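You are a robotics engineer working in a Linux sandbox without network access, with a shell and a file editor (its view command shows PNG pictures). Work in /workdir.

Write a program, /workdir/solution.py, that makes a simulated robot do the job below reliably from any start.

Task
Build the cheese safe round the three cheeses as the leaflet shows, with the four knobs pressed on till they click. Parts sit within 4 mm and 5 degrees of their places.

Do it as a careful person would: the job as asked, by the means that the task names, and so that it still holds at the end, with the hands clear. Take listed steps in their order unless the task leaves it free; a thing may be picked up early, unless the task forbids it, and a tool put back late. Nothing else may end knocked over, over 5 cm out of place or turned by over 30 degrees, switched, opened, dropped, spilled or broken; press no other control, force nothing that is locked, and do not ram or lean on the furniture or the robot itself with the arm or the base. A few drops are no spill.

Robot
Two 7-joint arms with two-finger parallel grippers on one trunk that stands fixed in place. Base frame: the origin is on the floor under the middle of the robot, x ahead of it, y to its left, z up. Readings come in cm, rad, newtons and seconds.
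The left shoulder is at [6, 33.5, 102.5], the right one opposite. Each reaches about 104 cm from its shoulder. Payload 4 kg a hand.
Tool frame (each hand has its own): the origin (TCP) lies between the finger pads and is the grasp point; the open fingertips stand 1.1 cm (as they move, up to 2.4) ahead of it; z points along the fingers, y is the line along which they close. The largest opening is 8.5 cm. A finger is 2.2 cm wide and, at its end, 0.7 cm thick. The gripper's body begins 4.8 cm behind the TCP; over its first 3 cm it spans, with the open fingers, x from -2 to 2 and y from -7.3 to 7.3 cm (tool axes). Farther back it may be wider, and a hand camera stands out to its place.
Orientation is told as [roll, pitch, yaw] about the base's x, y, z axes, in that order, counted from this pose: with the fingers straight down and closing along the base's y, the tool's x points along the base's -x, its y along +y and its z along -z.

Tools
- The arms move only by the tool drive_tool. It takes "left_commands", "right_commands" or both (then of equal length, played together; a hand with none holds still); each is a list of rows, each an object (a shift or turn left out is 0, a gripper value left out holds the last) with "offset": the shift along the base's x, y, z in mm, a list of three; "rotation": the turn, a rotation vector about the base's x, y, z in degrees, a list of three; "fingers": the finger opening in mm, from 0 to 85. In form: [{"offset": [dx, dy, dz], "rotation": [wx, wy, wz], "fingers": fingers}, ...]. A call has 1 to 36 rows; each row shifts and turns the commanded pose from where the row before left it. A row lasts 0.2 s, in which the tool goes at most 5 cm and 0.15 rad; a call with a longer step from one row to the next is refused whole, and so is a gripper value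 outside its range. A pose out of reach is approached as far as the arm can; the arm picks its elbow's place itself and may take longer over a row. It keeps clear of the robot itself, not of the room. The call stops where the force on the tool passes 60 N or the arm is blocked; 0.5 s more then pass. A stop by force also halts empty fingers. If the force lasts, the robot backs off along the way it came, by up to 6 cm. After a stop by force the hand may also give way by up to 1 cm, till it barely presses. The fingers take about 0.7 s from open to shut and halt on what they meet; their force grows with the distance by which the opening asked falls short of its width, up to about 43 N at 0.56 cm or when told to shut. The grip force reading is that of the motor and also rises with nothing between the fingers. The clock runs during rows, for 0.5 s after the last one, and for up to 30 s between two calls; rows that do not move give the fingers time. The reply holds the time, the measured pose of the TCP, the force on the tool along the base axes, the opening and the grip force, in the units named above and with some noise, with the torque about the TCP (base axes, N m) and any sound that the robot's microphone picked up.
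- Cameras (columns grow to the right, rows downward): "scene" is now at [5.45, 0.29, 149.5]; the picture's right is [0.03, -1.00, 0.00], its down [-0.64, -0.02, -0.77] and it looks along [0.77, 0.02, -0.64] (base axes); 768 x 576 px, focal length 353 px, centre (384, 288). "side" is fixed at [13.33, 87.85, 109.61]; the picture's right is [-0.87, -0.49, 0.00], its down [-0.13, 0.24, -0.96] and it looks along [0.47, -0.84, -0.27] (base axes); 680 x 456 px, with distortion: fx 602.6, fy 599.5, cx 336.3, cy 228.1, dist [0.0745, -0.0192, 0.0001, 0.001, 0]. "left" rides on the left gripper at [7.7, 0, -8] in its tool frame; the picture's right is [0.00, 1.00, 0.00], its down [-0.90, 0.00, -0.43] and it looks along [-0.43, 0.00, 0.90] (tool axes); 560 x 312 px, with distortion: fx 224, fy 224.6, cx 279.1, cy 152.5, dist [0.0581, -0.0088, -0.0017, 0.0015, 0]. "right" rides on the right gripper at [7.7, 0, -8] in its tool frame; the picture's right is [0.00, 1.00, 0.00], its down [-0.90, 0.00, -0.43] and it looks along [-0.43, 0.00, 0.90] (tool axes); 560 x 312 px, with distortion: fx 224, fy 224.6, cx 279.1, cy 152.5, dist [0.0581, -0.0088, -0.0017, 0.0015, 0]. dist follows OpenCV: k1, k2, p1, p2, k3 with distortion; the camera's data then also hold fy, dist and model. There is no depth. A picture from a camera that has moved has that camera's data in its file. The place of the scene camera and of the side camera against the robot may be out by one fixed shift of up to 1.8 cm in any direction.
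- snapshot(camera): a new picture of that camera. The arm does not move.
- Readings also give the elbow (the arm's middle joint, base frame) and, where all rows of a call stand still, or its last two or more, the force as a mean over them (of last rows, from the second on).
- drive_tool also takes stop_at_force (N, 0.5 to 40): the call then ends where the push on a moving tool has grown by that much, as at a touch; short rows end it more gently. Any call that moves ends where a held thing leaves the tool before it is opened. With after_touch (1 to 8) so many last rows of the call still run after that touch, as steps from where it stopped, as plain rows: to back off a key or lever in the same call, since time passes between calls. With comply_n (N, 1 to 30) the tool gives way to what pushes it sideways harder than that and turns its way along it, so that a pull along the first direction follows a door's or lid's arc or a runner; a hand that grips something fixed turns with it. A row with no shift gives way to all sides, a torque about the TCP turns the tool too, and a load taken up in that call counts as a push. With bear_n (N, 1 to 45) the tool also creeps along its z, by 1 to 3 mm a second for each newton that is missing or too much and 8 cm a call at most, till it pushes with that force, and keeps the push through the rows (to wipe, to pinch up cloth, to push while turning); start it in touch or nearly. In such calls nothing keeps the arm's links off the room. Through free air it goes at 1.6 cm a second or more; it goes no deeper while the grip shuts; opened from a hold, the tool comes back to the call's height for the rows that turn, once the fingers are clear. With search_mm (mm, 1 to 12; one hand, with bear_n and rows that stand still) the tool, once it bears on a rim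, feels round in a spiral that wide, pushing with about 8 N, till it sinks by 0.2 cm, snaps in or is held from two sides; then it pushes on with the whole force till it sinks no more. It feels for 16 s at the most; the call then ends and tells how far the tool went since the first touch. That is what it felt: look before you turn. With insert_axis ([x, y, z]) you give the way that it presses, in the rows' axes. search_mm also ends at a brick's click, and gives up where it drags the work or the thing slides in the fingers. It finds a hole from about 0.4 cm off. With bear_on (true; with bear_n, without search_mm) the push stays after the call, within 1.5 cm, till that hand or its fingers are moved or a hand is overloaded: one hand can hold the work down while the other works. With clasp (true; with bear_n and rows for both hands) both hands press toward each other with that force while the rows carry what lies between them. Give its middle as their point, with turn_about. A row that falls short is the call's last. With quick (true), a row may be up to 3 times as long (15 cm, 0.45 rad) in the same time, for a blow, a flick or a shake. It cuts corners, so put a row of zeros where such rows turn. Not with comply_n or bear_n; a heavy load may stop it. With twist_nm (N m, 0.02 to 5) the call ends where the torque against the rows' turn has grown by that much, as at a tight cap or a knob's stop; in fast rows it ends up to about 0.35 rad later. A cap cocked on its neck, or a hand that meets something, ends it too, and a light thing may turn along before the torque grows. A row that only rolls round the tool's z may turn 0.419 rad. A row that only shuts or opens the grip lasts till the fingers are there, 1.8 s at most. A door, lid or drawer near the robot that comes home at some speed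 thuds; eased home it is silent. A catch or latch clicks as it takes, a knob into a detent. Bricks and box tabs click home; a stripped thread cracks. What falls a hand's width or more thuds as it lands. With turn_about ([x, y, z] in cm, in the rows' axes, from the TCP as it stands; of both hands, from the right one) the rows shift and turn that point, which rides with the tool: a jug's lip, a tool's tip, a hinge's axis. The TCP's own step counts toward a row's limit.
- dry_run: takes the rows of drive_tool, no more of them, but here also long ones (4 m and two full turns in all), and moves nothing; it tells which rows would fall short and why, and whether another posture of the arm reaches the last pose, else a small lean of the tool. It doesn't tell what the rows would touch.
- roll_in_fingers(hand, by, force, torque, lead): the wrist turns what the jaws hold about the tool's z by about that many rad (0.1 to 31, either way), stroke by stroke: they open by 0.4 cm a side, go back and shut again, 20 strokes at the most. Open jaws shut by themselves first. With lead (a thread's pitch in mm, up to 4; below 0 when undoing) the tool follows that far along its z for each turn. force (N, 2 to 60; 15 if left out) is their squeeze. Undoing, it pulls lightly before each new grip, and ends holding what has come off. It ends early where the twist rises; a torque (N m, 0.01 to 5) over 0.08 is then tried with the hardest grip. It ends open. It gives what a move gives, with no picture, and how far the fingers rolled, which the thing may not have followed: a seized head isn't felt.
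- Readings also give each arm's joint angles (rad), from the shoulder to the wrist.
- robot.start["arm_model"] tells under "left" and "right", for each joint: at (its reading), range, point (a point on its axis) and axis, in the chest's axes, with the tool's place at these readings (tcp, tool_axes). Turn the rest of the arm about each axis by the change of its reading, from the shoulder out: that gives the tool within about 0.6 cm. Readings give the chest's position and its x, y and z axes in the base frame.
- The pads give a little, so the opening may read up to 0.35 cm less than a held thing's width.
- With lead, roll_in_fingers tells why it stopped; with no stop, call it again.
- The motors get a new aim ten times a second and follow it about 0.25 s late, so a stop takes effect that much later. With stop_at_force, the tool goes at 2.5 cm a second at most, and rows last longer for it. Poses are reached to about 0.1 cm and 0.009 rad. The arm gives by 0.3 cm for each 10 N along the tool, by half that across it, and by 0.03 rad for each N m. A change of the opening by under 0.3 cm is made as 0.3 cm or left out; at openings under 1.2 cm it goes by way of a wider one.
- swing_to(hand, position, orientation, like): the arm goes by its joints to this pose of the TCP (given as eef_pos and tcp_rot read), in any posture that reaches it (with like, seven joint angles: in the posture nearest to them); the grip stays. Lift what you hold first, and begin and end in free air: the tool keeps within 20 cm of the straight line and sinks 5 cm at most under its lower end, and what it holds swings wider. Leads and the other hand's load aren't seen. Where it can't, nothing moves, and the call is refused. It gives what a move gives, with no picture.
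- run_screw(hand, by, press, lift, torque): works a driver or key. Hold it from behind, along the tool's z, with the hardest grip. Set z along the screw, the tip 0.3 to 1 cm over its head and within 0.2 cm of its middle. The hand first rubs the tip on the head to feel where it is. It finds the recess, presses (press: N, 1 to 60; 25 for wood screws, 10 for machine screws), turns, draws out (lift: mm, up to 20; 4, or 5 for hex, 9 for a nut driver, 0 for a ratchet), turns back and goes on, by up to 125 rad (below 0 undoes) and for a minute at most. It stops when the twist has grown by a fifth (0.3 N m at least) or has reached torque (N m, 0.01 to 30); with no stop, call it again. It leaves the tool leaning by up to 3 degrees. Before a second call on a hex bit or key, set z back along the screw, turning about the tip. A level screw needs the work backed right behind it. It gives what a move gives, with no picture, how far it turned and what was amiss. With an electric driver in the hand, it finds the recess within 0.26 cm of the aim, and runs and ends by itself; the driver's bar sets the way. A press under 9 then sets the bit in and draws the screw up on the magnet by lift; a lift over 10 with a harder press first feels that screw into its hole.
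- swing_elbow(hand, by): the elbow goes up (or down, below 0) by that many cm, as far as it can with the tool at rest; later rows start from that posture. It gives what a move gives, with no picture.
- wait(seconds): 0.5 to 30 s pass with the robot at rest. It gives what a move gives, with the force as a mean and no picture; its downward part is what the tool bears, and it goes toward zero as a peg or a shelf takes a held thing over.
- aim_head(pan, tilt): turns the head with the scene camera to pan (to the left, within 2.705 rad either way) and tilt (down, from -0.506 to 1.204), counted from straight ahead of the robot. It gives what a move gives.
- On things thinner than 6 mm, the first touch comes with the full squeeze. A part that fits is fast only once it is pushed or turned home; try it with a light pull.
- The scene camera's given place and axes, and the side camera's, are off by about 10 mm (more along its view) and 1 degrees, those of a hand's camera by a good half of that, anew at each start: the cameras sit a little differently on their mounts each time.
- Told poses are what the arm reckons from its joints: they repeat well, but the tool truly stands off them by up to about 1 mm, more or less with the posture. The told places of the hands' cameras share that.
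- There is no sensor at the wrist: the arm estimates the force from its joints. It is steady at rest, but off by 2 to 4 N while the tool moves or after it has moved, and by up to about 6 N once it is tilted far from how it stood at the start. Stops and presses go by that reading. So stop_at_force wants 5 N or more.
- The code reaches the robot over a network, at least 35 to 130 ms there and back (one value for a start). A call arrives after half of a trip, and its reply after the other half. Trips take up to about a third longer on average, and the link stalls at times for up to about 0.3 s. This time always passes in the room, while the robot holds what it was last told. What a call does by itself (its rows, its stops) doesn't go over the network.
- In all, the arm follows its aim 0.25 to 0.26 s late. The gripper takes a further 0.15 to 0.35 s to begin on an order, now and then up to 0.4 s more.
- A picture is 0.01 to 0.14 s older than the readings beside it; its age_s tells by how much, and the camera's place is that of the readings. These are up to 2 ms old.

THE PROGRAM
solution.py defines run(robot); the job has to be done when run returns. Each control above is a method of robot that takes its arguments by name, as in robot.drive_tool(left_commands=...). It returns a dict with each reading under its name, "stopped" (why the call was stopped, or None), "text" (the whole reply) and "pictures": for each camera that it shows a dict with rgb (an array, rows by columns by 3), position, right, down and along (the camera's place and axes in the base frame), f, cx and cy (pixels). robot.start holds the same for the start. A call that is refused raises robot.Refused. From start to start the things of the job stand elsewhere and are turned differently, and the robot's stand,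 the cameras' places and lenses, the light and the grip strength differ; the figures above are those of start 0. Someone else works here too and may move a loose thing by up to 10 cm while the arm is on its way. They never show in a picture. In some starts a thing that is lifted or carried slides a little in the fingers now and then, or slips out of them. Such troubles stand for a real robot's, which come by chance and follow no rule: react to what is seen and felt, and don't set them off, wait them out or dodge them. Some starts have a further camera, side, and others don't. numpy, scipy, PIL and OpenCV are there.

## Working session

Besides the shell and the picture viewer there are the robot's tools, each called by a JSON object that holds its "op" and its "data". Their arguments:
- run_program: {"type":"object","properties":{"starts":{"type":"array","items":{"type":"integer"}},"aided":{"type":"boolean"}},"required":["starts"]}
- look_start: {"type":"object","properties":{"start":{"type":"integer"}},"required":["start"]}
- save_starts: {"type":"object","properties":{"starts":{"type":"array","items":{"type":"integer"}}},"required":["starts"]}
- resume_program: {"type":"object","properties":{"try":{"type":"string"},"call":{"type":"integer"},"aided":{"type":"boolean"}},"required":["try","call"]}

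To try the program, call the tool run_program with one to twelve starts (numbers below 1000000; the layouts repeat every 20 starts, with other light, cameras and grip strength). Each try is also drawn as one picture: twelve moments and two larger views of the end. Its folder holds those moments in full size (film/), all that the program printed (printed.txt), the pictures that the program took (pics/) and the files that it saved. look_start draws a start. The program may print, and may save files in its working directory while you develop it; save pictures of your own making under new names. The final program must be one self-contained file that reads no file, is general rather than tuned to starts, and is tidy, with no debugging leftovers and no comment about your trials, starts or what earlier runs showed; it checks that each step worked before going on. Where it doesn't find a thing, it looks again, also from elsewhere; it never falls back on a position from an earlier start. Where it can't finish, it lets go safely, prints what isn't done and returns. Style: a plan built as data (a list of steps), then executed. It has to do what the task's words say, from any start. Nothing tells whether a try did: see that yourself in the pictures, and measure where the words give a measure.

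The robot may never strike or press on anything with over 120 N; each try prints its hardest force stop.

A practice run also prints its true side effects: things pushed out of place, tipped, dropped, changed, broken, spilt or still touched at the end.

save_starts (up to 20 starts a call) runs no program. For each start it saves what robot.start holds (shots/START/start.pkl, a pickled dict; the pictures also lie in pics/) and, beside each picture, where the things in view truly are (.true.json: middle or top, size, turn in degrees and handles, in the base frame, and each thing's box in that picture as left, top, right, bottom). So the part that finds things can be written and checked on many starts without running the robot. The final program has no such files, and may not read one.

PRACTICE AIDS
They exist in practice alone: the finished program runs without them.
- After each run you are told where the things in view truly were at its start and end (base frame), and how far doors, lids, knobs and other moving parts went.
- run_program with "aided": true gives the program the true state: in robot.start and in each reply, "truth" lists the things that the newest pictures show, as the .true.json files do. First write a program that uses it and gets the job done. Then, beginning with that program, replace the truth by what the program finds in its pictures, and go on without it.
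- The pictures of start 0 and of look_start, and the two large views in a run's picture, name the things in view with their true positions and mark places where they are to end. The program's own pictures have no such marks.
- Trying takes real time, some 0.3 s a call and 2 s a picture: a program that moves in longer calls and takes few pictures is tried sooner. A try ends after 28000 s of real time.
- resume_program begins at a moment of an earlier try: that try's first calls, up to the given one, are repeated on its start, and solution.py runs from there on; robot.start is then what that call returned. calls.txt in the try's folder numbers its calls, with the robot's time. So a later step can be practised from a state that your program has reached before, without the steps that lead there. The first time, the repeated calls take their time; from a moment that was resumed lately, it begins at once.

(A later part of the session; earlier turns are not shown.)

```bash
cd /workdir && cat dev/hooks.py dev/ov.py dev/sum.py dev/lg.sh dev/lib.py dev/t13.py dev/build.py
```

```text
# ======== development hooks (not part of the final program)
import pickle, time, traceback, functools, inspect as _insp
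_LOG=open('log.txt','w'); _SN=[]; _ST={'n':0,'step':'','truth':None,'job':None,'t0':time.time()}
np.set_printoptions(precision=2,suppress=True,linewidth=200)
def log(*a): print(*a,file=_LOG,flush=True)
def tilt_of(pose): return np.degrees(np.arccos(np.clip(abs(pose[2, 2]), 0, 1)))
def ps(T): return '(%.2f %.2f %.2f y%.1f t%.1f)'%(*T[:3,3],yaw_of(T),tilt_of(T))
def six(T): return '[%.2f %.2f %.2f | %.1f %.1f %.1f]'%(*T[:3,3],*rotation_vector(T))
_call=Link.call
def _c(self,tool,**a):
    r=_call(self,tool,**a); _ST['n']+=1
    if 'truth' in r: _ST['truth']=r['truth']
    for h,sg in(('left',1),('right',-1)):
        if sg*r[h+'_elbow'][1]>max(59,_ST.get('el'+h,0)+1): log('    ELBOW #%d'%_ST['n'],tool,r[h+'_elbow'],r[h+'_eef_pos'],np.degrees(r[h+'_tcp_rot']).round(),np.round(r[h+'_joint angles'],1))
        _ST['el'+h]=max(_ST.get('el'+h,0),sg*r[h+'_elbow'][1])
    extra={k:v for k,v in r.items() if k not in self.robot.start and 'allow a turn' not in k and 'mean force' not in k and k!='truth'}
    h=a.get('hand') or ('left' if 'left_commands' in a else 'right')
    rows=a.get(h+'_commands',[])
    if r['stopped'] or extra or tool in('swing_elbow','swing_to') or (tool=='drive_tool' and 'click' in _ST['step'] and r[h+'_force'][2]>6) or 'stop_at_force' in a or 'bear_n' in a or 0:
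        log('    #%d'%_ST['n'],'t%.0f'%r['clock'],h[0],{k:v for k,v in a.items() if 'commands' not in k} or rows[0].get('fingers',''),r[h+'_eef_pos'],'F',r[h+'_force'],'w',r[h+'_width'],r[h+'_grip_force'],str(r['stopped'] or '')[:150],str(extra or '')[:260])
    return r
Link.call=_c
def _p(self,camera):
    self.call('wait',seconds=0.5); r=self.robot.snapshot(camera=camera); _ST['n']+=1
    p=r['pictures'][camera]; q=dict(p); job=_ST['job']
    q.update(cam=camera,name=_ST['step'],truth=r.get('truth'),last={k:v for k,v in self.readings.items() if k not in('pictures','truth','text')},
             mount=job.arms[camera].mount if camera in job.arms else None,floor=job.floor,rack=job.rack,call=_ST['n'],
             loose=[(x.kind.name,x.pose) for x in job.loose],built=[(x.kind.name,x.pose) for x in job.built.values()])
    _SN.append(q); _ST['pic']=len(_SN)-1
    if r.get('truth'): _ST['truth']=r['truth']
    return p
Link.picture=_p
_fit=fit
def fit(*a,**k):
    s=_fit(*a,**k); _ST.setdefault('fits',[]).append(s); return s
def _wrap(cls,name,after):
    f=getattr(cls,name)
    @functools.wraps(f)
    def g(self,*a,**k):
        _ST['fits']=[]; r=f(self,*a,**k); after(self,r,*a,**k); return r
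    setattr(cls,name,g)
def _sup(): return ' '.join('%.2f'%s.support for s in sorted(_ST['fits'],key=lambda s:-s.support)[:5])
def _tr(name): return [(t['centre'],t['yaw'],t['tilt']) for t in (_ST['truth'] or []) if name in t['name']]
def _caller(): return [f.function for f in _insp.stack(0) if f.function in('recognise','approach','inspect','straddle','lower','survey')][:1]
_wrap(Job,'recognise',lambda s,r,view,kind,*a,**k: log('  p%d'%_ST['pic'],'recognise',kind.name,['%.0f,%.0f:%.2f'%(*x.pose[:2,3],x.support) for x in r]))
_wrap(Job,'take_stock',lambda s,r,side,*a: log('  stock',[x.kind.name+ps(x.kind.handle(x.pose))[:-6] for x in s.loose if x.kind.hand==side]))
def _part(s,r,view,part):
    c=_caller()
    if c==['approach']: log('  p%d'%_ST['pic'],'near',part.kind.name,*([six(inverse(part.kind.handle(part.pose))@part.kind.handle(r[0].pose)),'%.2f'%r[0].support,ps(r[0].pose)] if r else ['NONE',_sup()]))
    if c==['inspect']: log('  p%d'%_ST['pic'],'inspect',*([six(inverse(part.kind.handle(part.pose))@part.kind.handle(r[0].pose)),'%.2f'%r[0].support] if r else ['NONE',_sup()]))
_wrap(Job,'see_part',_part)
_bf=best_fit
def best_fit(views,shape,poses,*a):
    r=_bf(views,shape,poses,*a)
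    if len(views)>1: log('  p%d'%_ST['pic'],'twoview' if _caller()!=['survey'] else 'hypo',six(inverse(a[1])@r.pose@inverse(poses[0])@a[1] if a[1:] else inverse(poses[0])@r.pose),'%.2f'%r.support,ps(r.pose),*(['last %.2f'%_fit(views[-1:],shape,r.pose,a[0]/3).support] if a[1:] else []))
    return r
_wrap(Job,'see_safe',lambda s,r,*a,**k: log('  p%d'%_ST['pic'],'safe',bool(r),ps(s.floor),_sup(),_tr('floor')))
def _held(s,r,views):
    _SN[-1]['held']=(s.kind.name,s.in_hand,r); _SN[-1]['grasp']=(s.as_taken,_caller())
    pads=shift(z=pad_reach(s.kind.width)-s.kind.bite)
    log('  p%d'%_ST['pic'],'held',six(inverse(pads)@r@inverse(s.in_hand)@pads),'%.2f'%_ST['fits'][0].support,'%.2f'%max(x.support for x in _ST['fits']),*(['2VIEWS'] if len(views)>1 else []),*(['entered'] if _caller()==['lower'] else []))
_wrap(Grasp,'seen_in',_held)
_wrap(Job,'survey',lambda s,r,k: log('  p%d'%_ST['pic'],'SURVEY',[({UPTURNED_KNOB:'upturned',LYING_KNOB:'lying',KNOB:'upright'}.get(p.kind),ps(p.pose)) for p in s.loose[-1:]],_tr('knob')))
_wrap(Job,'put_down',lambda s,r,g,place,**k: log('  PUTDOWN',ps(place)))
_wrap(Job,'see_rack',lambda s,r,v: log('  p%d'%_ST['pic'],'rack',ps(s.rack),_sup()))
_wrap(Job,'pull_floor',lambda s,r,way: log('  pulled',way,ps(s.floor)))
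_wrap(Job,'choose',lambda s,r,*a: log('  choose',ps(r.part.pose),'pick h%.0f lean %.0f pitch %.0f -> h%.0f cost %.1f '%(heading_of(r.tool),tilt_of(r.grip),r.pitch,heading_of(s.floor@r.seat@r.grip),r.cost)+r.purpose))
def _slip(s,r,g,arm):
    log('  SLIP',g.name,'tool',ps(arm.pose),'picked',ps(g.part.pose)); s.link.picture(arm.side); log('  TRUTH',_tr(g.part.kind.name))
_wrap(Job,'note_slip',_slip)
_wrap(Job,'hints',lambda s,r,*a: log('  p%d'%_ST['pic'],'hints',[x[:2,3].round(0).tolist() for x in r[:8]]))
_sq=Arm.squeeze
def _q(self,o):
    f=_sq(self,o); log('    squeeze #%d %.3f -> w %.2f F %.1f'%(_ST['n'],o,self.reading('width'),f),self.reading('eef_pos')); return f
Arm.squeeze=_q
_set=Arm.settle
def _s(self,goal,point,*a):
    n=_ST['n']; _set(self,goal,point,*a); _ST['n']-n>4 and log('    settle',_ST['n']-n,(apply(self.pose,point)-apply(goal,point)),'J',np.round(self.reading('joint angles'),1))
Arm.settle=_s
_cal=calibrate
def calibrate(*a):
    r=_cal(*a); log('  calibrate',six(r[0]),ps(r[1]),'%.3f'%r[2]); return r
_init=Job.__init__
_STATES=[]
def _i(self,robot):
    st=_ST.get('resume')
    if st: robot.start['arm_model']=st['model']
    _init(self,robot); _ST['job']=self
    if st:
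        K={k.name:k for k in PARTS}; _ST['n']=st['n']; self.floor=st['floor']
        self.loose=[Part(K[n],T) for n,T in st['loose']]; self.built={n:Part(SEATS[n][0],T) for n,T in st['built'].items()}
        self.loose=[p for p in self.loose if p.kind.name not in _ST.get('forget',())]
        for h in self.arms: self.arms[h].mount=st['mount'][h]
        self.vacant=dict(st.get('vacant') or _ST.get('vacant',{})); self.knob_fell=st.get('fell',False); self.rack=st.get('rack',_ST.get('rack'))
        for p in self.loose: p.unsure=p.kind is KNOB and (self.knob_fell or _ST.get('unsure',False))
        PLAN[:]=PLAN[[s.what for s in PLAN].index(st['what']):]
Job.__init__=_i
def _step(st):
    def act(job,*a):
        _STATES.append(dict(what=st.what,n=_ST['n'],vacant=dict(job.vacant),rack=job.rack,fell=job.knob_fell,floor=job.floor,loose=[(x.kind.name,x.pose) for x in job.loose],built={n:x.pose for n,x in job.built.items()},mount={h:a.mount for h,a in job.arms.items()},model=job.link.robot.start['arm_model']))
        _ST['step']=st.what; log('== %s  (call %d, %.0f s real)'%(st.what,_ST['n'],time.time()-_ST['t0']))
        try: return getattr(Job,st.action.__name__)(job,*a)
        except Trouble as e: log('  TROUBLE',repr(e)); raise
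    return Step(st.what,act,st.arguments)
PLAN=[_step(s) for s in PLAN]
_run=run
def run(robot):
    try: _run(robot)
    except Exception as e: log(traceback.format_exc()); print('EXC',repr(e),_ST['step'])
    finally: pickle.dump(_SN,open('snaps.pkl','wb')); pickle.dump(_STATES,open('states.pkl','wb')); log('elbows',_ST.get('elleft'),_ST.get('elright'),'calls',_ST['n'],'real %.0f'%(time.time()-_ST['t0']))
"""ov.py scale cols RUN:idx[:kind][:truth] ... overlays of the program's belief (taken from the NEXT picture's record) or of the truth"""
import sys; sys.path.insert(0,'/workdir/dev')
from lib import *
ims=[]; C={}
for a in sys.argv[3:]:
    f=a.split(':'); S=C.setdefault(f[0],load(f[0])); k=int(f[1]); p=S[k]; q=S[min(k+1,len(S)-1)]
    v=View(p,p['mount'])
    items=[(n,T) for n,T in q['loose']]+[(n,q['floor']@T) for n,T in q['built']]+([('floor',q['floor'])] if q['floor'] is not None else [])
    if 'truth' in f: items=truthposes(p['truth'])
    if 'held' in p and 'truth' not in f: items.append((p['held'][0],toolpose(p)@p['held'][2]))
    if len(f)>2 and f[2]: items=[x for x in items if x[0] in f[2].split(',')]
    ims.append(overlay(v,[(SHAPES[n],T) for n,T in items],sc=float(sys.argv[1]),label=a[4:]))
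mont(ims,int(sys.argv[2]),'/workdir/view/a.png')
"""sum.py RUN : what is unusual in the logs"""
import sys,glob,re
for f in sorted(glob.glob(f'/workdir/runs/{sys.argv[1]}*/log.txt')):
    L=open(f).read().split('\n'); print('##',f.split('/')[-2],[l for l in L if 'calls' in l][-1:], 'swings',sum("'by'" in l for l in L),'snaps',sum('snap' in l for l in L))
    step=''; ch=[]; sq=0
    for l in L:
        out=None
        if l.startswith('=='): step=re.sub(r'(stand|set down|slide in|put on|press on) the |  \(.*','',l[3:]); sq=0
        elif 'TROUBLE' in l or 'Error' in l or 'leant' in l or 'thud' in l: out=l
        elif 'stopped in' in l and 'changed by as much' not in l: out=l
        elif 'squeeze' in l:
            sq+=1
            if float(re.search(r'F (\S+)',l)[1])>3.3 and ' 0.000' not in l or sq==12: out=l
        elif 'NONE' in l: out=l
        elif ' near ' in l or 'twoview' in l:
            m=re.search(r'\[(.*?)\] (\S+)',l); v=[float(x) for x in m[1].replace('|','').split()]
            if max(map(abs,v[:3]))>(0.6 if 'near' in l else 0.25) or float(m[2])<0.55 or max(map(abs,v[3:]))>4: out=l
        elif ' inspect ' in l:
            m=re.search(r'\[(.*?)\] (\S+)',l); v=[float(x) for x in m[1].replace('|','').split()]
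            if any(k in step for k in('camem','wedge','gouda')) and 'check' not in step: ch.append('%.2f,%.2f,%.1f(%d)'%(v[0],v[1],v[5],sq))
            if max(abs(v[0]),abs(v[1]))>(0.4 if 'panel' in step or 'door' in step else 0.22) or abs(v[2])>0.3 or float(m[2])<0.55 or max(map(abs,v[3:]))>2: out=l.split('[(')[0]
        elif ' held [' in l:
            m=re.search(r'\[(.*?)\] (.*)',l); v=[float(x) for x in m[1].replace('|','').split()]
            if max(map(abs,v[:3]))>0.3 or max(map(abs,v[3:]))>2 or max(map(float,m[2].split()[:2]))<0.45: out=l
        elif ' safe ' in l:
            if 'False' in l or float(re.search(r'\) (\S+)',l)[1])<0.55: out=l.split('[(')[0]
        elif 'recognise' in l and '[]' in l: out=l
        elif any(k in l for k in('TRUTH','SLIP','SURVEY','PUTDOWN','ELBOW','2VIEWS',"'like'",'out of reach','pulled')) and 'aside' not in step: out=l
        if out: print('  ',step,'|',re.sub(r'\s+',' ',out)[:int(sys.argv[2]) if len(sys.argv)>2 else 170])
    print('   cheeses',*ch)
#!/bin/bash
# lg.sh RUN [from-step] [to-step]
f=$(ls -d /workdir/runs/$1*|head -1)/log.txt
awk -v a="$2" -v b="$3" 'BEGIN{p=(a=="")} /^==/{ if(a!=""&&index($0,a))p=1; else if(b!=""&&index($0,b))p=0 } p' $f | sed -e 's/ \[(\[.*$//' -e "s/{'stop_at_force': \([0-9.]*\)}/S\1/" | cut -c1-${W:-210}
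import glob, pickle, sys, os
for f in sorted(glob.glob('/workdir/dev/src/*.py')): exec(compile(open(f).read(),f,'exec'))
sys.path.insert(0,'/workdir/dev')
from mont import mont
np.set_printoptions(precision=3,suppress=True,linewidth=200)
def tilt_of(pose): return np.degrees(np.arccos(np.clip(abs(pose[2, 2]), 0, 1)))
def load(run): return pickle.load(open(sorted(glob.glob(f'/workdir/runs/{run}*/snaps.pkl'))[0],'rb'))
def TT(truth,name): return [t for t in truth if name in t['name']]
def toolpose(p):
    h=p['cam']; T=shift(*p['last'][h+'_eef_pos']); T[:3,:3]=Rotation.from_euler('xyz',p['last'][h+'_tcp_rot']).as_matrix()@np.diag([-1.,1,-1]); return T
def tpose(t,dyaw=90): return shift(*t['centre'][:2],t['foot_top_z'][0])@turn(z=t['yaw']+dyaw)
def overlay(v,items,sc=2,crop=None,pad=25,flip=True,label=None):
    im=v.image[:,:,::-1].clip(0,255).astype(np.uint8); px=[v.edges(s,T)[1] for s,T in items]; o=np.zeros(2)
    if crop:
        a=np.concatenate(px) if sum(map(len,px)) else v.size[None]/2; c=(a.min(0)+a.max(0))/2 if crop is True or len(crop)==2 else np.array(crop[2:]); wh=(a.max(0)-a.min(0)+2*pad) if crop is True else np.array(crop[:2])
        wh=np.minimum(wh,v.size).astype(int); o=np.clip(c-wh/2,0,v.size-wh).astype(int); im=im[o[1]:o[1]+wh[1],o[0]:o[0]+wh[0]]
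    im=cv2.resize(im,None,fx=sc,fy=sc,interpolation=cv2.INTER_CUBIC)
    for k,a in enumerate(px):
        for q in a: cv2.circle(im,tuple((((q-o+.5)*sc-.5)*16).astype(int).tolist()),20,[(0,255,0),(255,255,0),(255,0,255),(0,0,255)][k%4],-1,cv2.LINE_AA,4)
    if flip and v.size[1]==312: im=im[::-1,::-1].copy()
    if label is not None: cv2.putText(im,str(label),(5,18),0,.55,(0,255,255),1)
    return im
NAMES={'floor':'floor','post':'post','panel':'panel','door':'door','knob':'knob','roof':'roof','camembert':'camembert','wedge':'wedge','gouda':'gouda'}
def truthposes(T):
    out=[]
    for k in NAMES:
        for t in TT(T,k):
            P=tpose(t,0 if k in('post','wedge','gouda','camembert') else 90)
            if k=='door' and t['tilt']==3: P=P@shift(-.35)@turn(y=3)
            out.append((k,P))
    return out
SHAPES={k.name:k.shape for k in PARTS+(FLOOR,)}
KINDS={k.name:k for k in PARTS+(FLOOR,)}
import sys,time; sys.path.insert(0,'/workdir/dev')
from lib import *
class J(Job):
    def __init__(s,p):
        s.floor=p['floor']; s.loose=[Part(KINDS[n],T) for n,T in p['loose']]; s.built={k:Part(KINDS[n],T) for k,(n,T) in enumerate(p['built'])}
def mk(p):
    T=toolpose(p); return J(p),View(p,None if p['mount'] is None or np.allclose(p['mount'],np.eye(4)) else p['mount'],[(finger_shape(p['last'][p['cam']+'_width']),T)]),T
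def ps(T): return '(%.2f %.2f %.2f y%.1f t%.1f)'%(*T[:3,3],yaw_of(T),tilt_of(T))
if __name__=='__main__':
  S=load('024_start3'); ims=[]
  for k in (36,37,38):
    p=S[k]; j,v,T=mk(p); bl=[(SHAPES[p['held'][0]],T@p['held'][2])] if 'held' in p else []
    print(k,ps(j.floor),TT(p['truth'],'floor')[0]['centre'],TT(p['truth'],'floor')[0]['yaw'])
    for r in (0,1):
        j.floor=p['floor']; t=time.time(); j.see_safe(v,r,bl); print(r,ps(j.floor),time.time()-t)
        if k>36: ims.append(overlay(v,[(FLOOR.shape,j.floor)]+[(q.kind.shape,j.floor@q.pose) for q in j.frame()],sc=1.7,label='%d r%d'%(k,r)))
  mont(ims,2,'/workdir/view/a.png')
"""build.py [final] [resume RUN STEP] [extra.py ...]"""
import glob,sys,pickle,base64
args=sys.argv[1:]
s='\n\n'.join(open(f).read().strip('\n')+'\n' for f in sorted(glob.glob('/workdir/dev/src/*.py')))
if 'final' not in args:
    s+=open('/workdir/dev/hooks.py').read()
    if 'resume' in args:
        k=args.index('resume'); run,step=args[k+1:k+3]; del args[k:k+3]
        folder=sorted(glob.glob(f'/workdir/runs/{run}*'))[0]
        st=[x for x in pickle.load(open(folder+'/states.pkl','rb')) if step in x['what']][0]
        print(folder.split('/')[-1],'call',st['n'],st['what'])
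        s+='\n_ST["resume"]=pickle.loads(__import__("base64").b64decode(%r))\n'%base64.b64encode(pickle.dumps(st))
    for f in args: s+='\n'+open(f).read()
open('/workdir/solution.py','w').write(s); compile(s,'solution.py','exec'); print(len(s.splitlines()),'lines')
```

```bash
cd /workdir && W=190 bash dev/lg.sh 042_start42 "left panel" "roof" | grep -v "^    #" ; echo; W=190 bash dev/lg.sh 042_start48 "left panel" "back panel" | head -60
```

```text
== slide in the left panel  (call 409, 537 s real)
  choose (61.36 -28.70 74.39 y-0.4 t0.2) pick h90 lean 5 pitch 0 -> h2 cost 1.2 seat
  p60 near panel [-0.01 -0.01 -0.04 | 0.0 0.0 -0.1] 0.91 (61.49 -28.88 74.35 y-0.5 t1.2)
  p61 twoview [-0.01 -0.06 -0.01 | 0.6 0.7 0.1] 0.90 (61.36 -28.85 74.34 y-0.4 t0.4) last 0.92
    squeeze #426 0.000 -> w 0.49 F 40.1 [61.34, -28.89, 85.26]
  p62 held [0.03 -0.08 0.07 | -0.1 -0.3 0.3] 0.88 0.89
  p62 safe True (52.34 5.30 74.00 y1.4 t0.0) 0.83 0.83 0.83 0.83 0.83 []
  p63 held [-0.02 0.03 0.05 | 0.0 0.1 -0.0] 0.93 0.94 entered
  p64 safe True (52.32 5.27 74.00 y1.3 t0.0) 0.86 0.86 0.86 0.86 0.86 []
  p64 inspect [-0.04 0.52 0.03 | 0.0 0.0 0.0] 0.98
== slide in the back panel  (call 446, 572 s real)
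  choose (65.03 -28.74 74.43 y-0.4 t2.1) pick h90 lean 10 pitch 0 -> h91 cost 2.0 seat
  p65 near panel [0.00 -0.00 0.00 | 0.0 0.0 -0.0] 0.91 (65.47 -28.77 74.42 y-0.4 t0.6)
  p66 twoview [-0.01 -0.01 -0.06 | -0.4 -0.3 0.1] 0.95 (65.51 -28.85 74.37 y-0.3 t1.1) last 0.94
    squeeze #461 0.000 -> w 0.49 F 40.1 [65.4, -29.03, 85.41]
  p67 held [0.16 0.07 -0.05 | -0.1 -12.7 0.4] 0.74 0.79
  p68 held [-0.02 0.07 0.04 | 0.0 3.9 0.2] 0.79 0.86 2VIEWS
  p68 safe True (52.35 5.28 74.00 y1.3 t0.0) 0.80 0.79 0.79 0.79 0.79 []
    settle 7 [-0.03  0.07 -0.04] J [ 0.4  0.9 -0.5  0.7  0.3  1.5  0.8]
  p69 held [-0.02 -0.01 0.02 | -0.0 -0.2 -0.0] 0.96 0.96 entered
  p70 safe True (52.85 4.43 74.00 y-2.6 t0.0) 0.82 0.82 0.82 0.82 0.82 []
  p70 inspect [-0.67 -0.71 0.02 | 0.0 0.0 7.8] 0.57
  p71 safe True (52.86 4.46 74.00 y-2.6 t0.0) 0.82 0.82 0.82 0.82 0.82 []
  p71 inspect [-1.25 1.32 -0.01 | 0.0 0.0 10.0] 0.67
  p72 safe True (52.87 4.44 74.00 y-2.6 t0.0) 0.78 0.77 0.77 0.77 0.77 []
  p72 inspect [-1.28 0.34 0.04 | 0.0 0.0 9.6] 0.67
  p73 safe True (52.89 4.39 74.00 y-2.7 t0.0) 0.81 0.81 0.80 0.80 0.80 []
  p73 inspect [0.07 0.48 0.03 | 0.0 0.0 9.2] 0.60
  p73 twoview [-0.33 0.02 0.25 | -0.2 1.0 -1.1] 0.57 (59.96 4.54 76.88 y5.4 t0.2)
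  TROUBLE Trouble('the back panel is not on its seat')
== slide in the back panel  (call 504, 624 s real)
  choose (59.96 4.54 76.88 y5.4 t0.2) pick h95 lean 5 pitch 0 -> h87 cost 1.8 seat
  p74 near panel [-0.60 -1.26 0.03 | 0.0 0.0 2.2] 0.56 (59.62 3.62 76.92 y7.6 t2.4)
  choose (59.62 3.62 76.92 y7.6 t2.4) pick h98 lean 5 pitch 0 -> h87 cost 1.8 seat
  p75 near panel [0.02 0.26 0.00 | 0.0 0.0 -0.7] 0.64 (59.53 3.52 76.91 y6.9 t0.2)
  p76 twoview [-0.01 0.01 0.75 | -0.2 -0.3 -0.2] 0.59 (59.57 3.50 77.66 y6.6 t0.5) last 0.61
    squeeze #522 0.000 -> w 0.49 F 40.3 [59.53, 3.4, 87.86]
  p77 held [0.31 0.00 -0.03 | -0.1 0.5 0.2] 0.65 0.74
  p78 held [0.28 -0.01 0.34 | 0.0 0.4 0.1] 0.65 0.70 2VIEWS
  p78 safe True (52.85 4.44 74.00 y-2.7 t0.0) 0.84 0.84 0.84 0.84 0.84 []
  p79 held [0.05 0.01 0.00 | 0.0 0.3 0.2] 0.72 0.72 entered
  p80 safe True (52.86 4.45 74.00 y-2.6 t0.0) 0.87 0.87 0.87 0.87 0.87 []
  p80 inspect [0.17 -0.00 0.01 | 0.0 0.0 -0.2] 0.59
== slide in the right panel  (call 545, 661 s real)
  choose (69.44 -28.79 74.41 y-0.4 t0.4) pick h-90 lean 0 pitch 0 -> h-3 cost 0.2 seat
  p81 near panel [0.02 0.04 0.03 | 0.0 0.0 0.0] 0.92 (69.45 -28.73 74.43 y-0.4 t0.2)
  p82 twoview [-0.01 -0.02 0.04 | -0.0 0.1 0.0] 0.91 (69.43 -28.75 74.47 y-0.4 t0.2) last 0.90
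    squeeze #561 0.000 -> w 0.49 F 40.4 [69.41, -28.69, 85.25]
  p83 held [0.13 -0.06 0.01 | 0.0 -0.3 0.2] 0.96 0.96
  p83 safe True (52.92 4.45 74.00 y-2.6 t0.0) 0.83 0.83 0.83 0.83 0.83 []
  p84 held [-0.02 0.01 0.02 | -0.0 0.0 0.1] 0.97 0.97 entered
  p85 safe True (52.90 4.41 74.00 y-2.7 t0.0) 0.83 0.83 0.83 0.83 0.83 []
  p85 inspect [0.03 0.21 0.03 | 0.0 0.0 -0.1] 0.98

== slide in the left panel  (call 440, 544 s real)
  choose (55.27 -28.70 74.38 y-11.5 t0.9) pick h78 lean 5 pitch 0 -> h6 cost 1.2 seat
    #445 t606 r {'hand': 'right', 'by': 4.491717624474177} [51.96, -31.19, 96.11] F [0.1, -1.0, -0.4] w 1.68 0.0  
  p65 near panel [0.01 -0.02 0.02 | 0.0 0.0 -0.2] 0.86 (55.04 -28.71 74.40 y-11.7 t1.1)
    #451 t613 r S12 [55.17, -28.81, 85.32] F [-0.2, -0.7, 0.7] w 1.68 0.1  
  p66 twoview [-0.01 -0.01 0.00 | 0.2 2.0 0.1] 0.87 (54.73 -28.61 74.41 y-11.6 t2.8) last 0.86
    squeeze #458 0.000 -> w 0.48 F 20.7 [55.18, -28.73, 85.27]
  p67 held [0.69 0.02 0.34 | 0.2 -1.1 -0.0] 0.71 0.81
  p68 held [0.70 0.01 0.33 | 0.2 -1.1 0.0] 0.72 0.78 2VIEWS
  p68 safe True (53.69 4.55 74.00 y5.3 t0.0) 0.76 0.76 0.76 0.76 0.76 []
    #475 t642 r S8.0 [52.34, 11.68, 95.99] F [2.1, -0.8, 4.0] w 0.48 20.2  
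  p69 held [-0.62 0.02 0.06 | -0.3 0.6 0.6] 0.57 0.87 entered
    #478 t650 r S8.0 [52.13, 11.71, 87.91] F [1.8, -1.6, 8.7] w 0.48 20.4  
  p70 safe False (53.69 4.55 74.00 y5.3 t0.0) 0.54 0.53 0.52 0.46 0.46 []
  p70 safe True (52.05 5.34 74.00 y12.9 t0.0) 0.74 0.74 0.74 0.74 0.74 []
  p70 inspect [0.61 0.10 -0.00 | 0.0 0.0 -10.3] 0.50
  p71 safe True (52.07 5.36 74.00 y12.8 t0.0) 0.82 0.82 0.82 0.82 0.82 []
  p71 inspect [0.97 1.59 -0.07 | 0.0 0.0 -4.6] 0.46
  p72 safe True (52.07 5.32 74.00 y12.9 t0.0) 0.71 0.71 0.71 0.71 0.71 []
  p72 inspect [0.86 1.64 0.10 | 0.0 0.0 -14.7] 0.44
  p73 safe True (52.10 5.32 74.00 y12.9 t0.0) 0.74 0.74 0.74 0.74 0.73 []
  p73 inspect [0.15 0.81 0.00 | 0.0 0.0 -1.3] 0.48
  p73 twoview [-0.17 -1.00 0.46 | -1.5 -0.8 1.6] 0.44 (50.37 12.45 77.05 y-76.7 t1.0)
  TROUBLE Trouble('the left panel is not on its seat')
== slide in the left panel  (call 499, 600 s real)
  choose (50.37 12.45 77.05 y-76.7 t1.0) pick h13 lean 0 pitch 0 -> h13 cost 0.2 seat
  p74 near panel [0.60 0.20 -0.03 | 0.0 0.0 -22.0] 0.43 (50.96 12.27 77.03 y-98.7 t2.0)
  choose (50.96 12.27 77.03 y-98.7 t2.0) pick h-9 lean 0 pitch 0 -> h13 cost 0.3 seat
  p75 near panel [-0.13 1.69 0.03 | 0.0 0.0 12.4] 0.53 (52.62 11.88 77.06 y-86.3 t0.5)
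  choose (52.62 11.88 77.06 y-86.3 t0.5) pick h4 lean 0 pitch 0 -> h13 cost 0.2 seat
  p76 near panel [-0.02 -0.36 -0.05 | 0.0 0.0 -0.8] 0.49 (52.47 12.23 77.02 y-87.1 t3.0)
    #515 t695 r S12 [52.13, 11.85, 87.77] F [-0.3, 0.3, -0.5] w 1.73 0.0  
  p77 twoview [-0.01 -0.05 0.02 | -0.2 -0.0 -0.2] 0.54 (52.39 12.23 77.04 y-87.3 t2.9) last 0.52
    squeeze #521 0.000 -> w 0.48 F 20.5 [52.18, 11.86, 87.82]
  p78 held [0.16 0.08 0.05 | 0.1 -21.4 0.7] 0.29 0.47
  p79 held [0.14 0.09 0.07 | 0.4 -21.6 1.0] 0.28 0.51 2VIEWS
  p79 safe True (52.09 5.33 74.00 y12.8 t0.0) 0.63 0.63 0.62 0.62 0.62 []
    settle 5 [-0.01  0.04  0.03] J [ 0.8  0.6 -0.1  1.3  0.4  1.  -0.9]
    #538 t722 r S8.0 [49.73, 12.29, 95.27] F [-0.8, -0.6, 1.8] w 0.48 20.1  
  p80 held [0.03 0.05 0.04 | 0.3 8.9 0.0] 0.53 0.59 entered
  p81 held [0.01 0.02 0.04 | 0.3 8.9 -0.1] 0.55 0.62
  p82 held [0.01 0.06 0.09 | 0.4 9.0 -0.2] 0.52 0.61 2VIEWS
  p82 safe True (52.13 5.36 74.00 y12.8 t0.0) 0.62 0.62 0.62 0.62 0.61 []
    #553 t740 r S8.0 [49.86, 12.44, 95.5] F [-1.0, -0.3, 2.1] w 0.48 20.4  
  p83 held [0.05 0.02 -0.00 | 0.1 0.2 -0.0] 0.66 0.66 entered
    #556 t747 r S8.0 [50.07, 12.51, 87.42] F [-3.1, -0.7, 2.0] w 0.48 20.7  
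  p84 safe False (52.13 5.36 74.00 y12.8 t0.0) 0.39 0.36 0.35 0.35 0.34 []
  p84 safe False (52.13 5.36 74.00 y12.8 t0.0) 0.51 0.51 0.51 0.48 0.47 []
  p84 inspect [1.31 0.65 0.11 | 0.0 0.0 -13.1] 0.48
  p85 safe False (52.13 5.36 74.00 y12.8 t0.0) 0.41 0.41 0.40 0.40 0.40 []
  p85 safe True (54.08 7.08 74.00 y2.3 t0.0) 0.80 0.80 0.80 0.80 0.80 []
  p85 inspect NONE 0.39 0.36 0.36 0.35 0.34
  p86 safe True (54.11 7.05 74.00 y2.3 t0.0) 0.77 0.77 0.77 0.77 0.77 []
  p86 inspect NONE 0.38 0.37 0.35 0.34 0.34
  p87 safe True (54.10 7.04 74.00 y2.3 t0.0) 0.76 0.76 0.76 0.76 0.76 []
  p87 inspect NONE 0.38 0.38 0.37 0.36 0.36
  p87 twoview [0.09 0.20 0.48 | 1.5 -0.1 -0.5] 0.42 (54.00 14.16 77.08 y-88.1 t1.5)
  TROUBLE Trouble('the left panel is not on its seat')
== slide in the left panel  (call 577, 673 s real)
  choose (54.00 14.16 77.08 y-88.1 t1.5) pick h2 lean 10 pitch 0 -> h2 cost 2.0 seat
```

```bash
cd /workdir && python3 dev/ov.py 1.7 2 042_start42:66:panel 042_start42:67:panel 042_start42:68:panel 042_start42:69:panel 042_start42:70:none 042_start42:71:none
```

```text
(no output)
```

View /workdir/view/a.png

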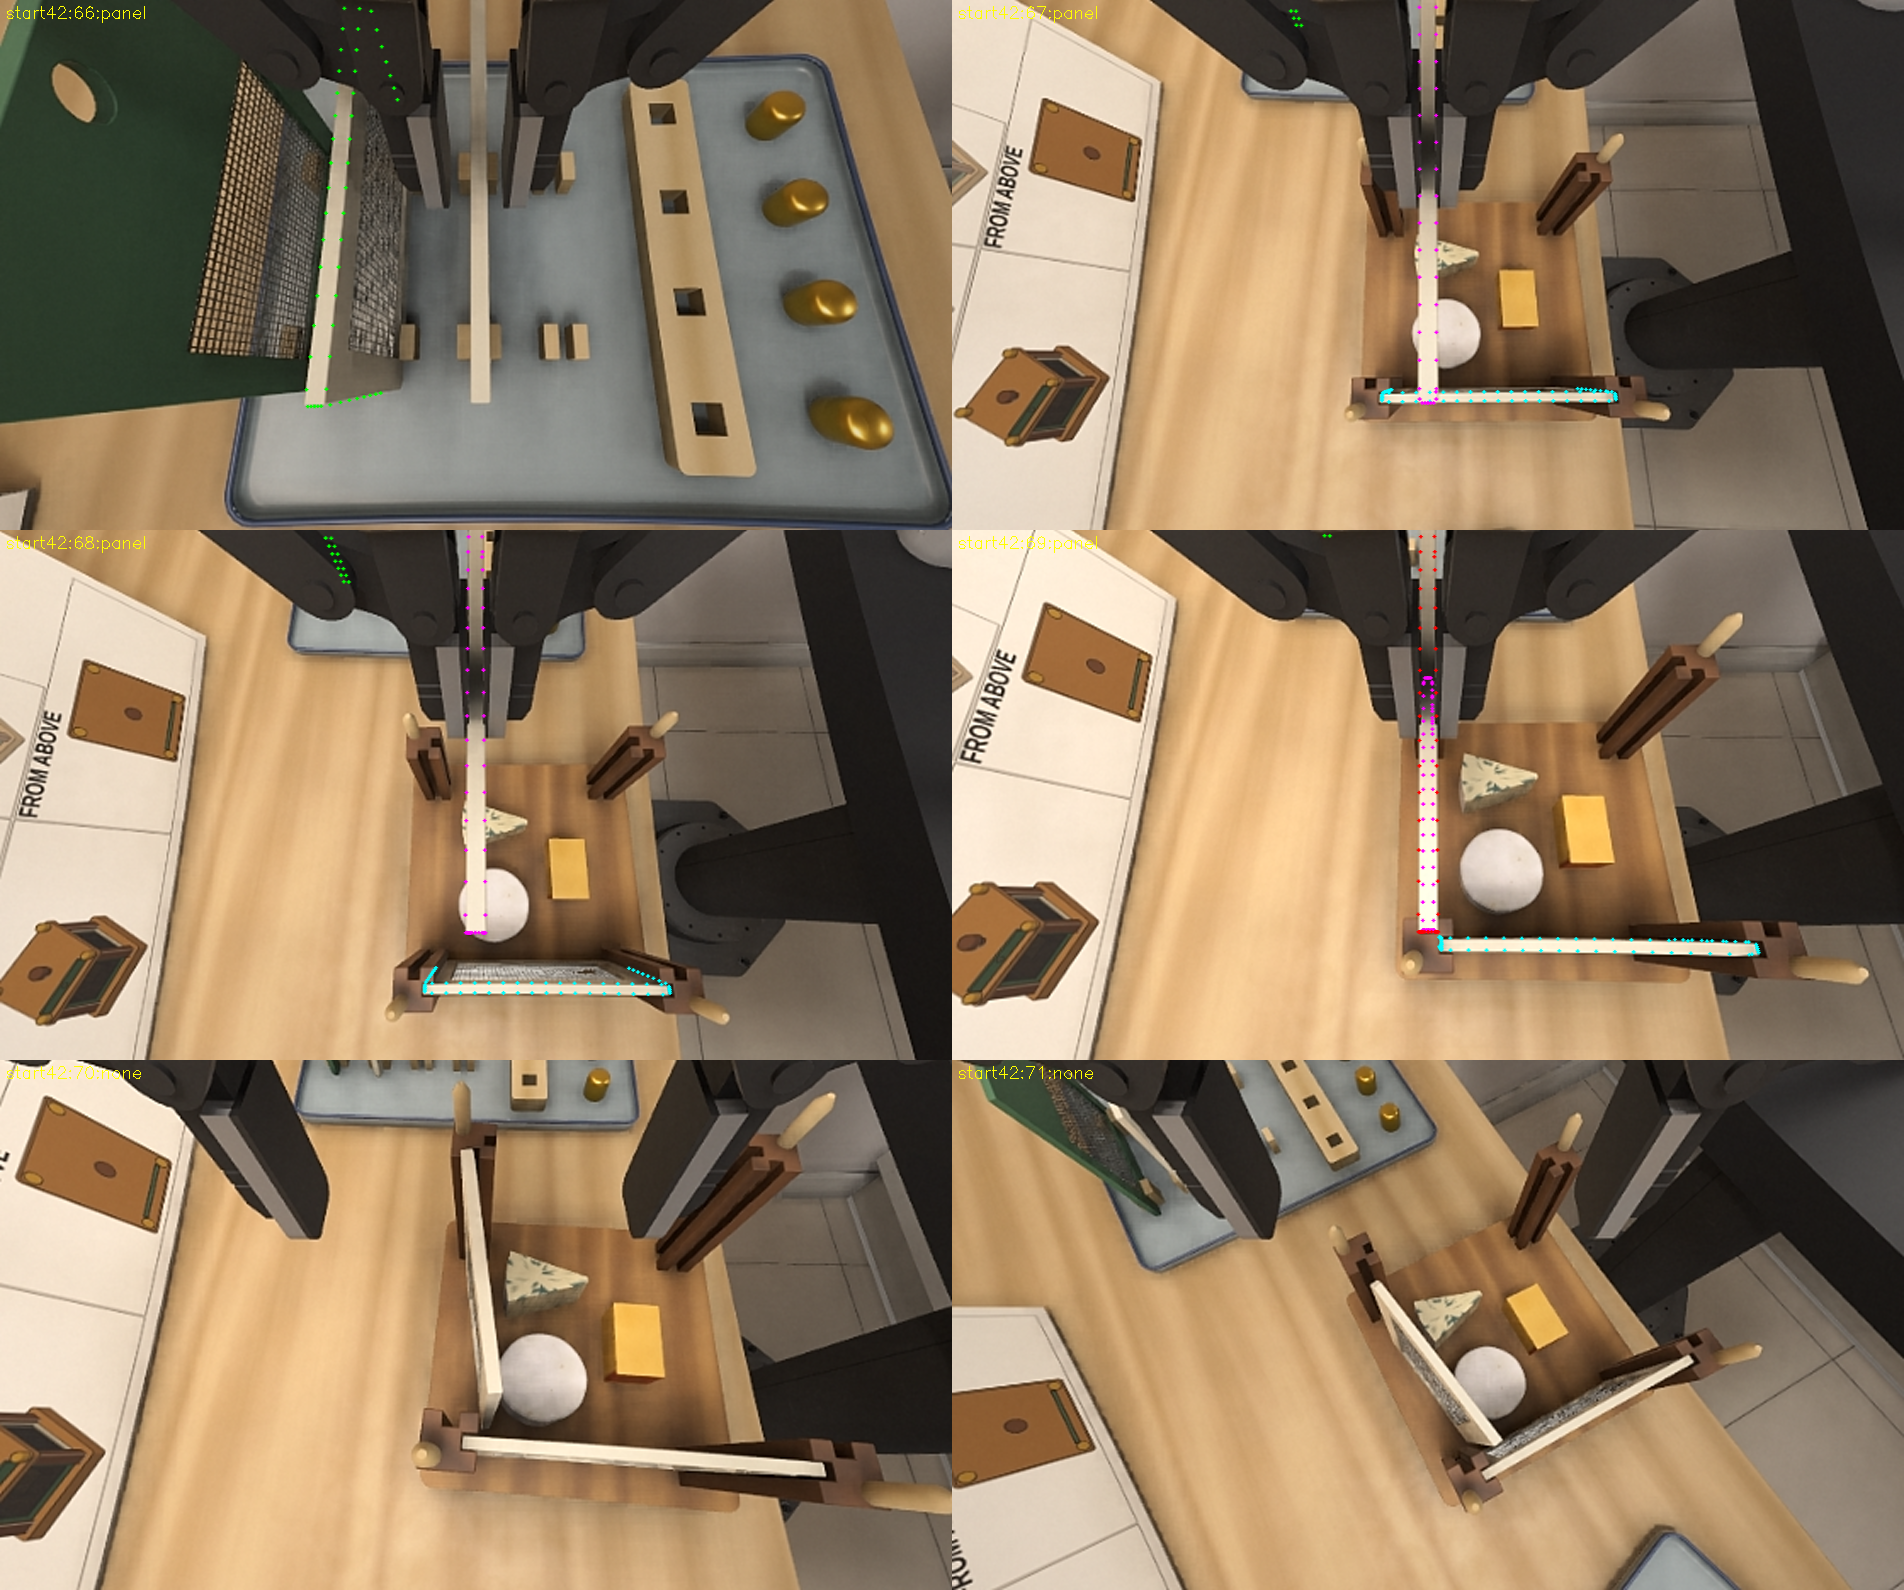

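```bash
cd /workdir && python3 dev/ov.py 1.7 2 042_start48:66:panel 042_start48:67:panel 042_start48:68:panel 042_start48:69:panel 042_start48:70:none 042_start48:71:none; ls runs | tr '\n' ' '
```

```text
002_start10 003_start10 004_start10 005_start10 007_start4 008_start31 009_start31 010_start1 010_start3 010_start5 010_start6 011_start10 011_start18 012_start31 013_start31 014_start31 015_start31 016_start31 017_start31 018_start31 019_start31 020_start31 021_start31 022_start31 023_start31 024_start0 024_start10 024_start3 024_start5 025_start0 026_start0 027_start5 028_start0 028_start10 028_start17 028_start2 028_start3 028_start5 029_start0 029_start17 029_start3 029_start4 030_start1 030_start11 030_start12 030_start13 030_start14 030_start15 030_start16 030_start18 030_start6 030_start7 030_start8 030_start9 031_start14 032_start14 033_start14 034_start14 035_start14 036_start14 037_start12 037_start16 037_start19 037_start22 037_start25 037_start4 037_start6 037_start7 038_start7 039_start6 040_start25 041_start25 042_start40 042_start41 042_start42 042_start43 042_start48 042_start49 042_start50 042_start51 042_start53 042_start55 042_start57 042_start58 
```

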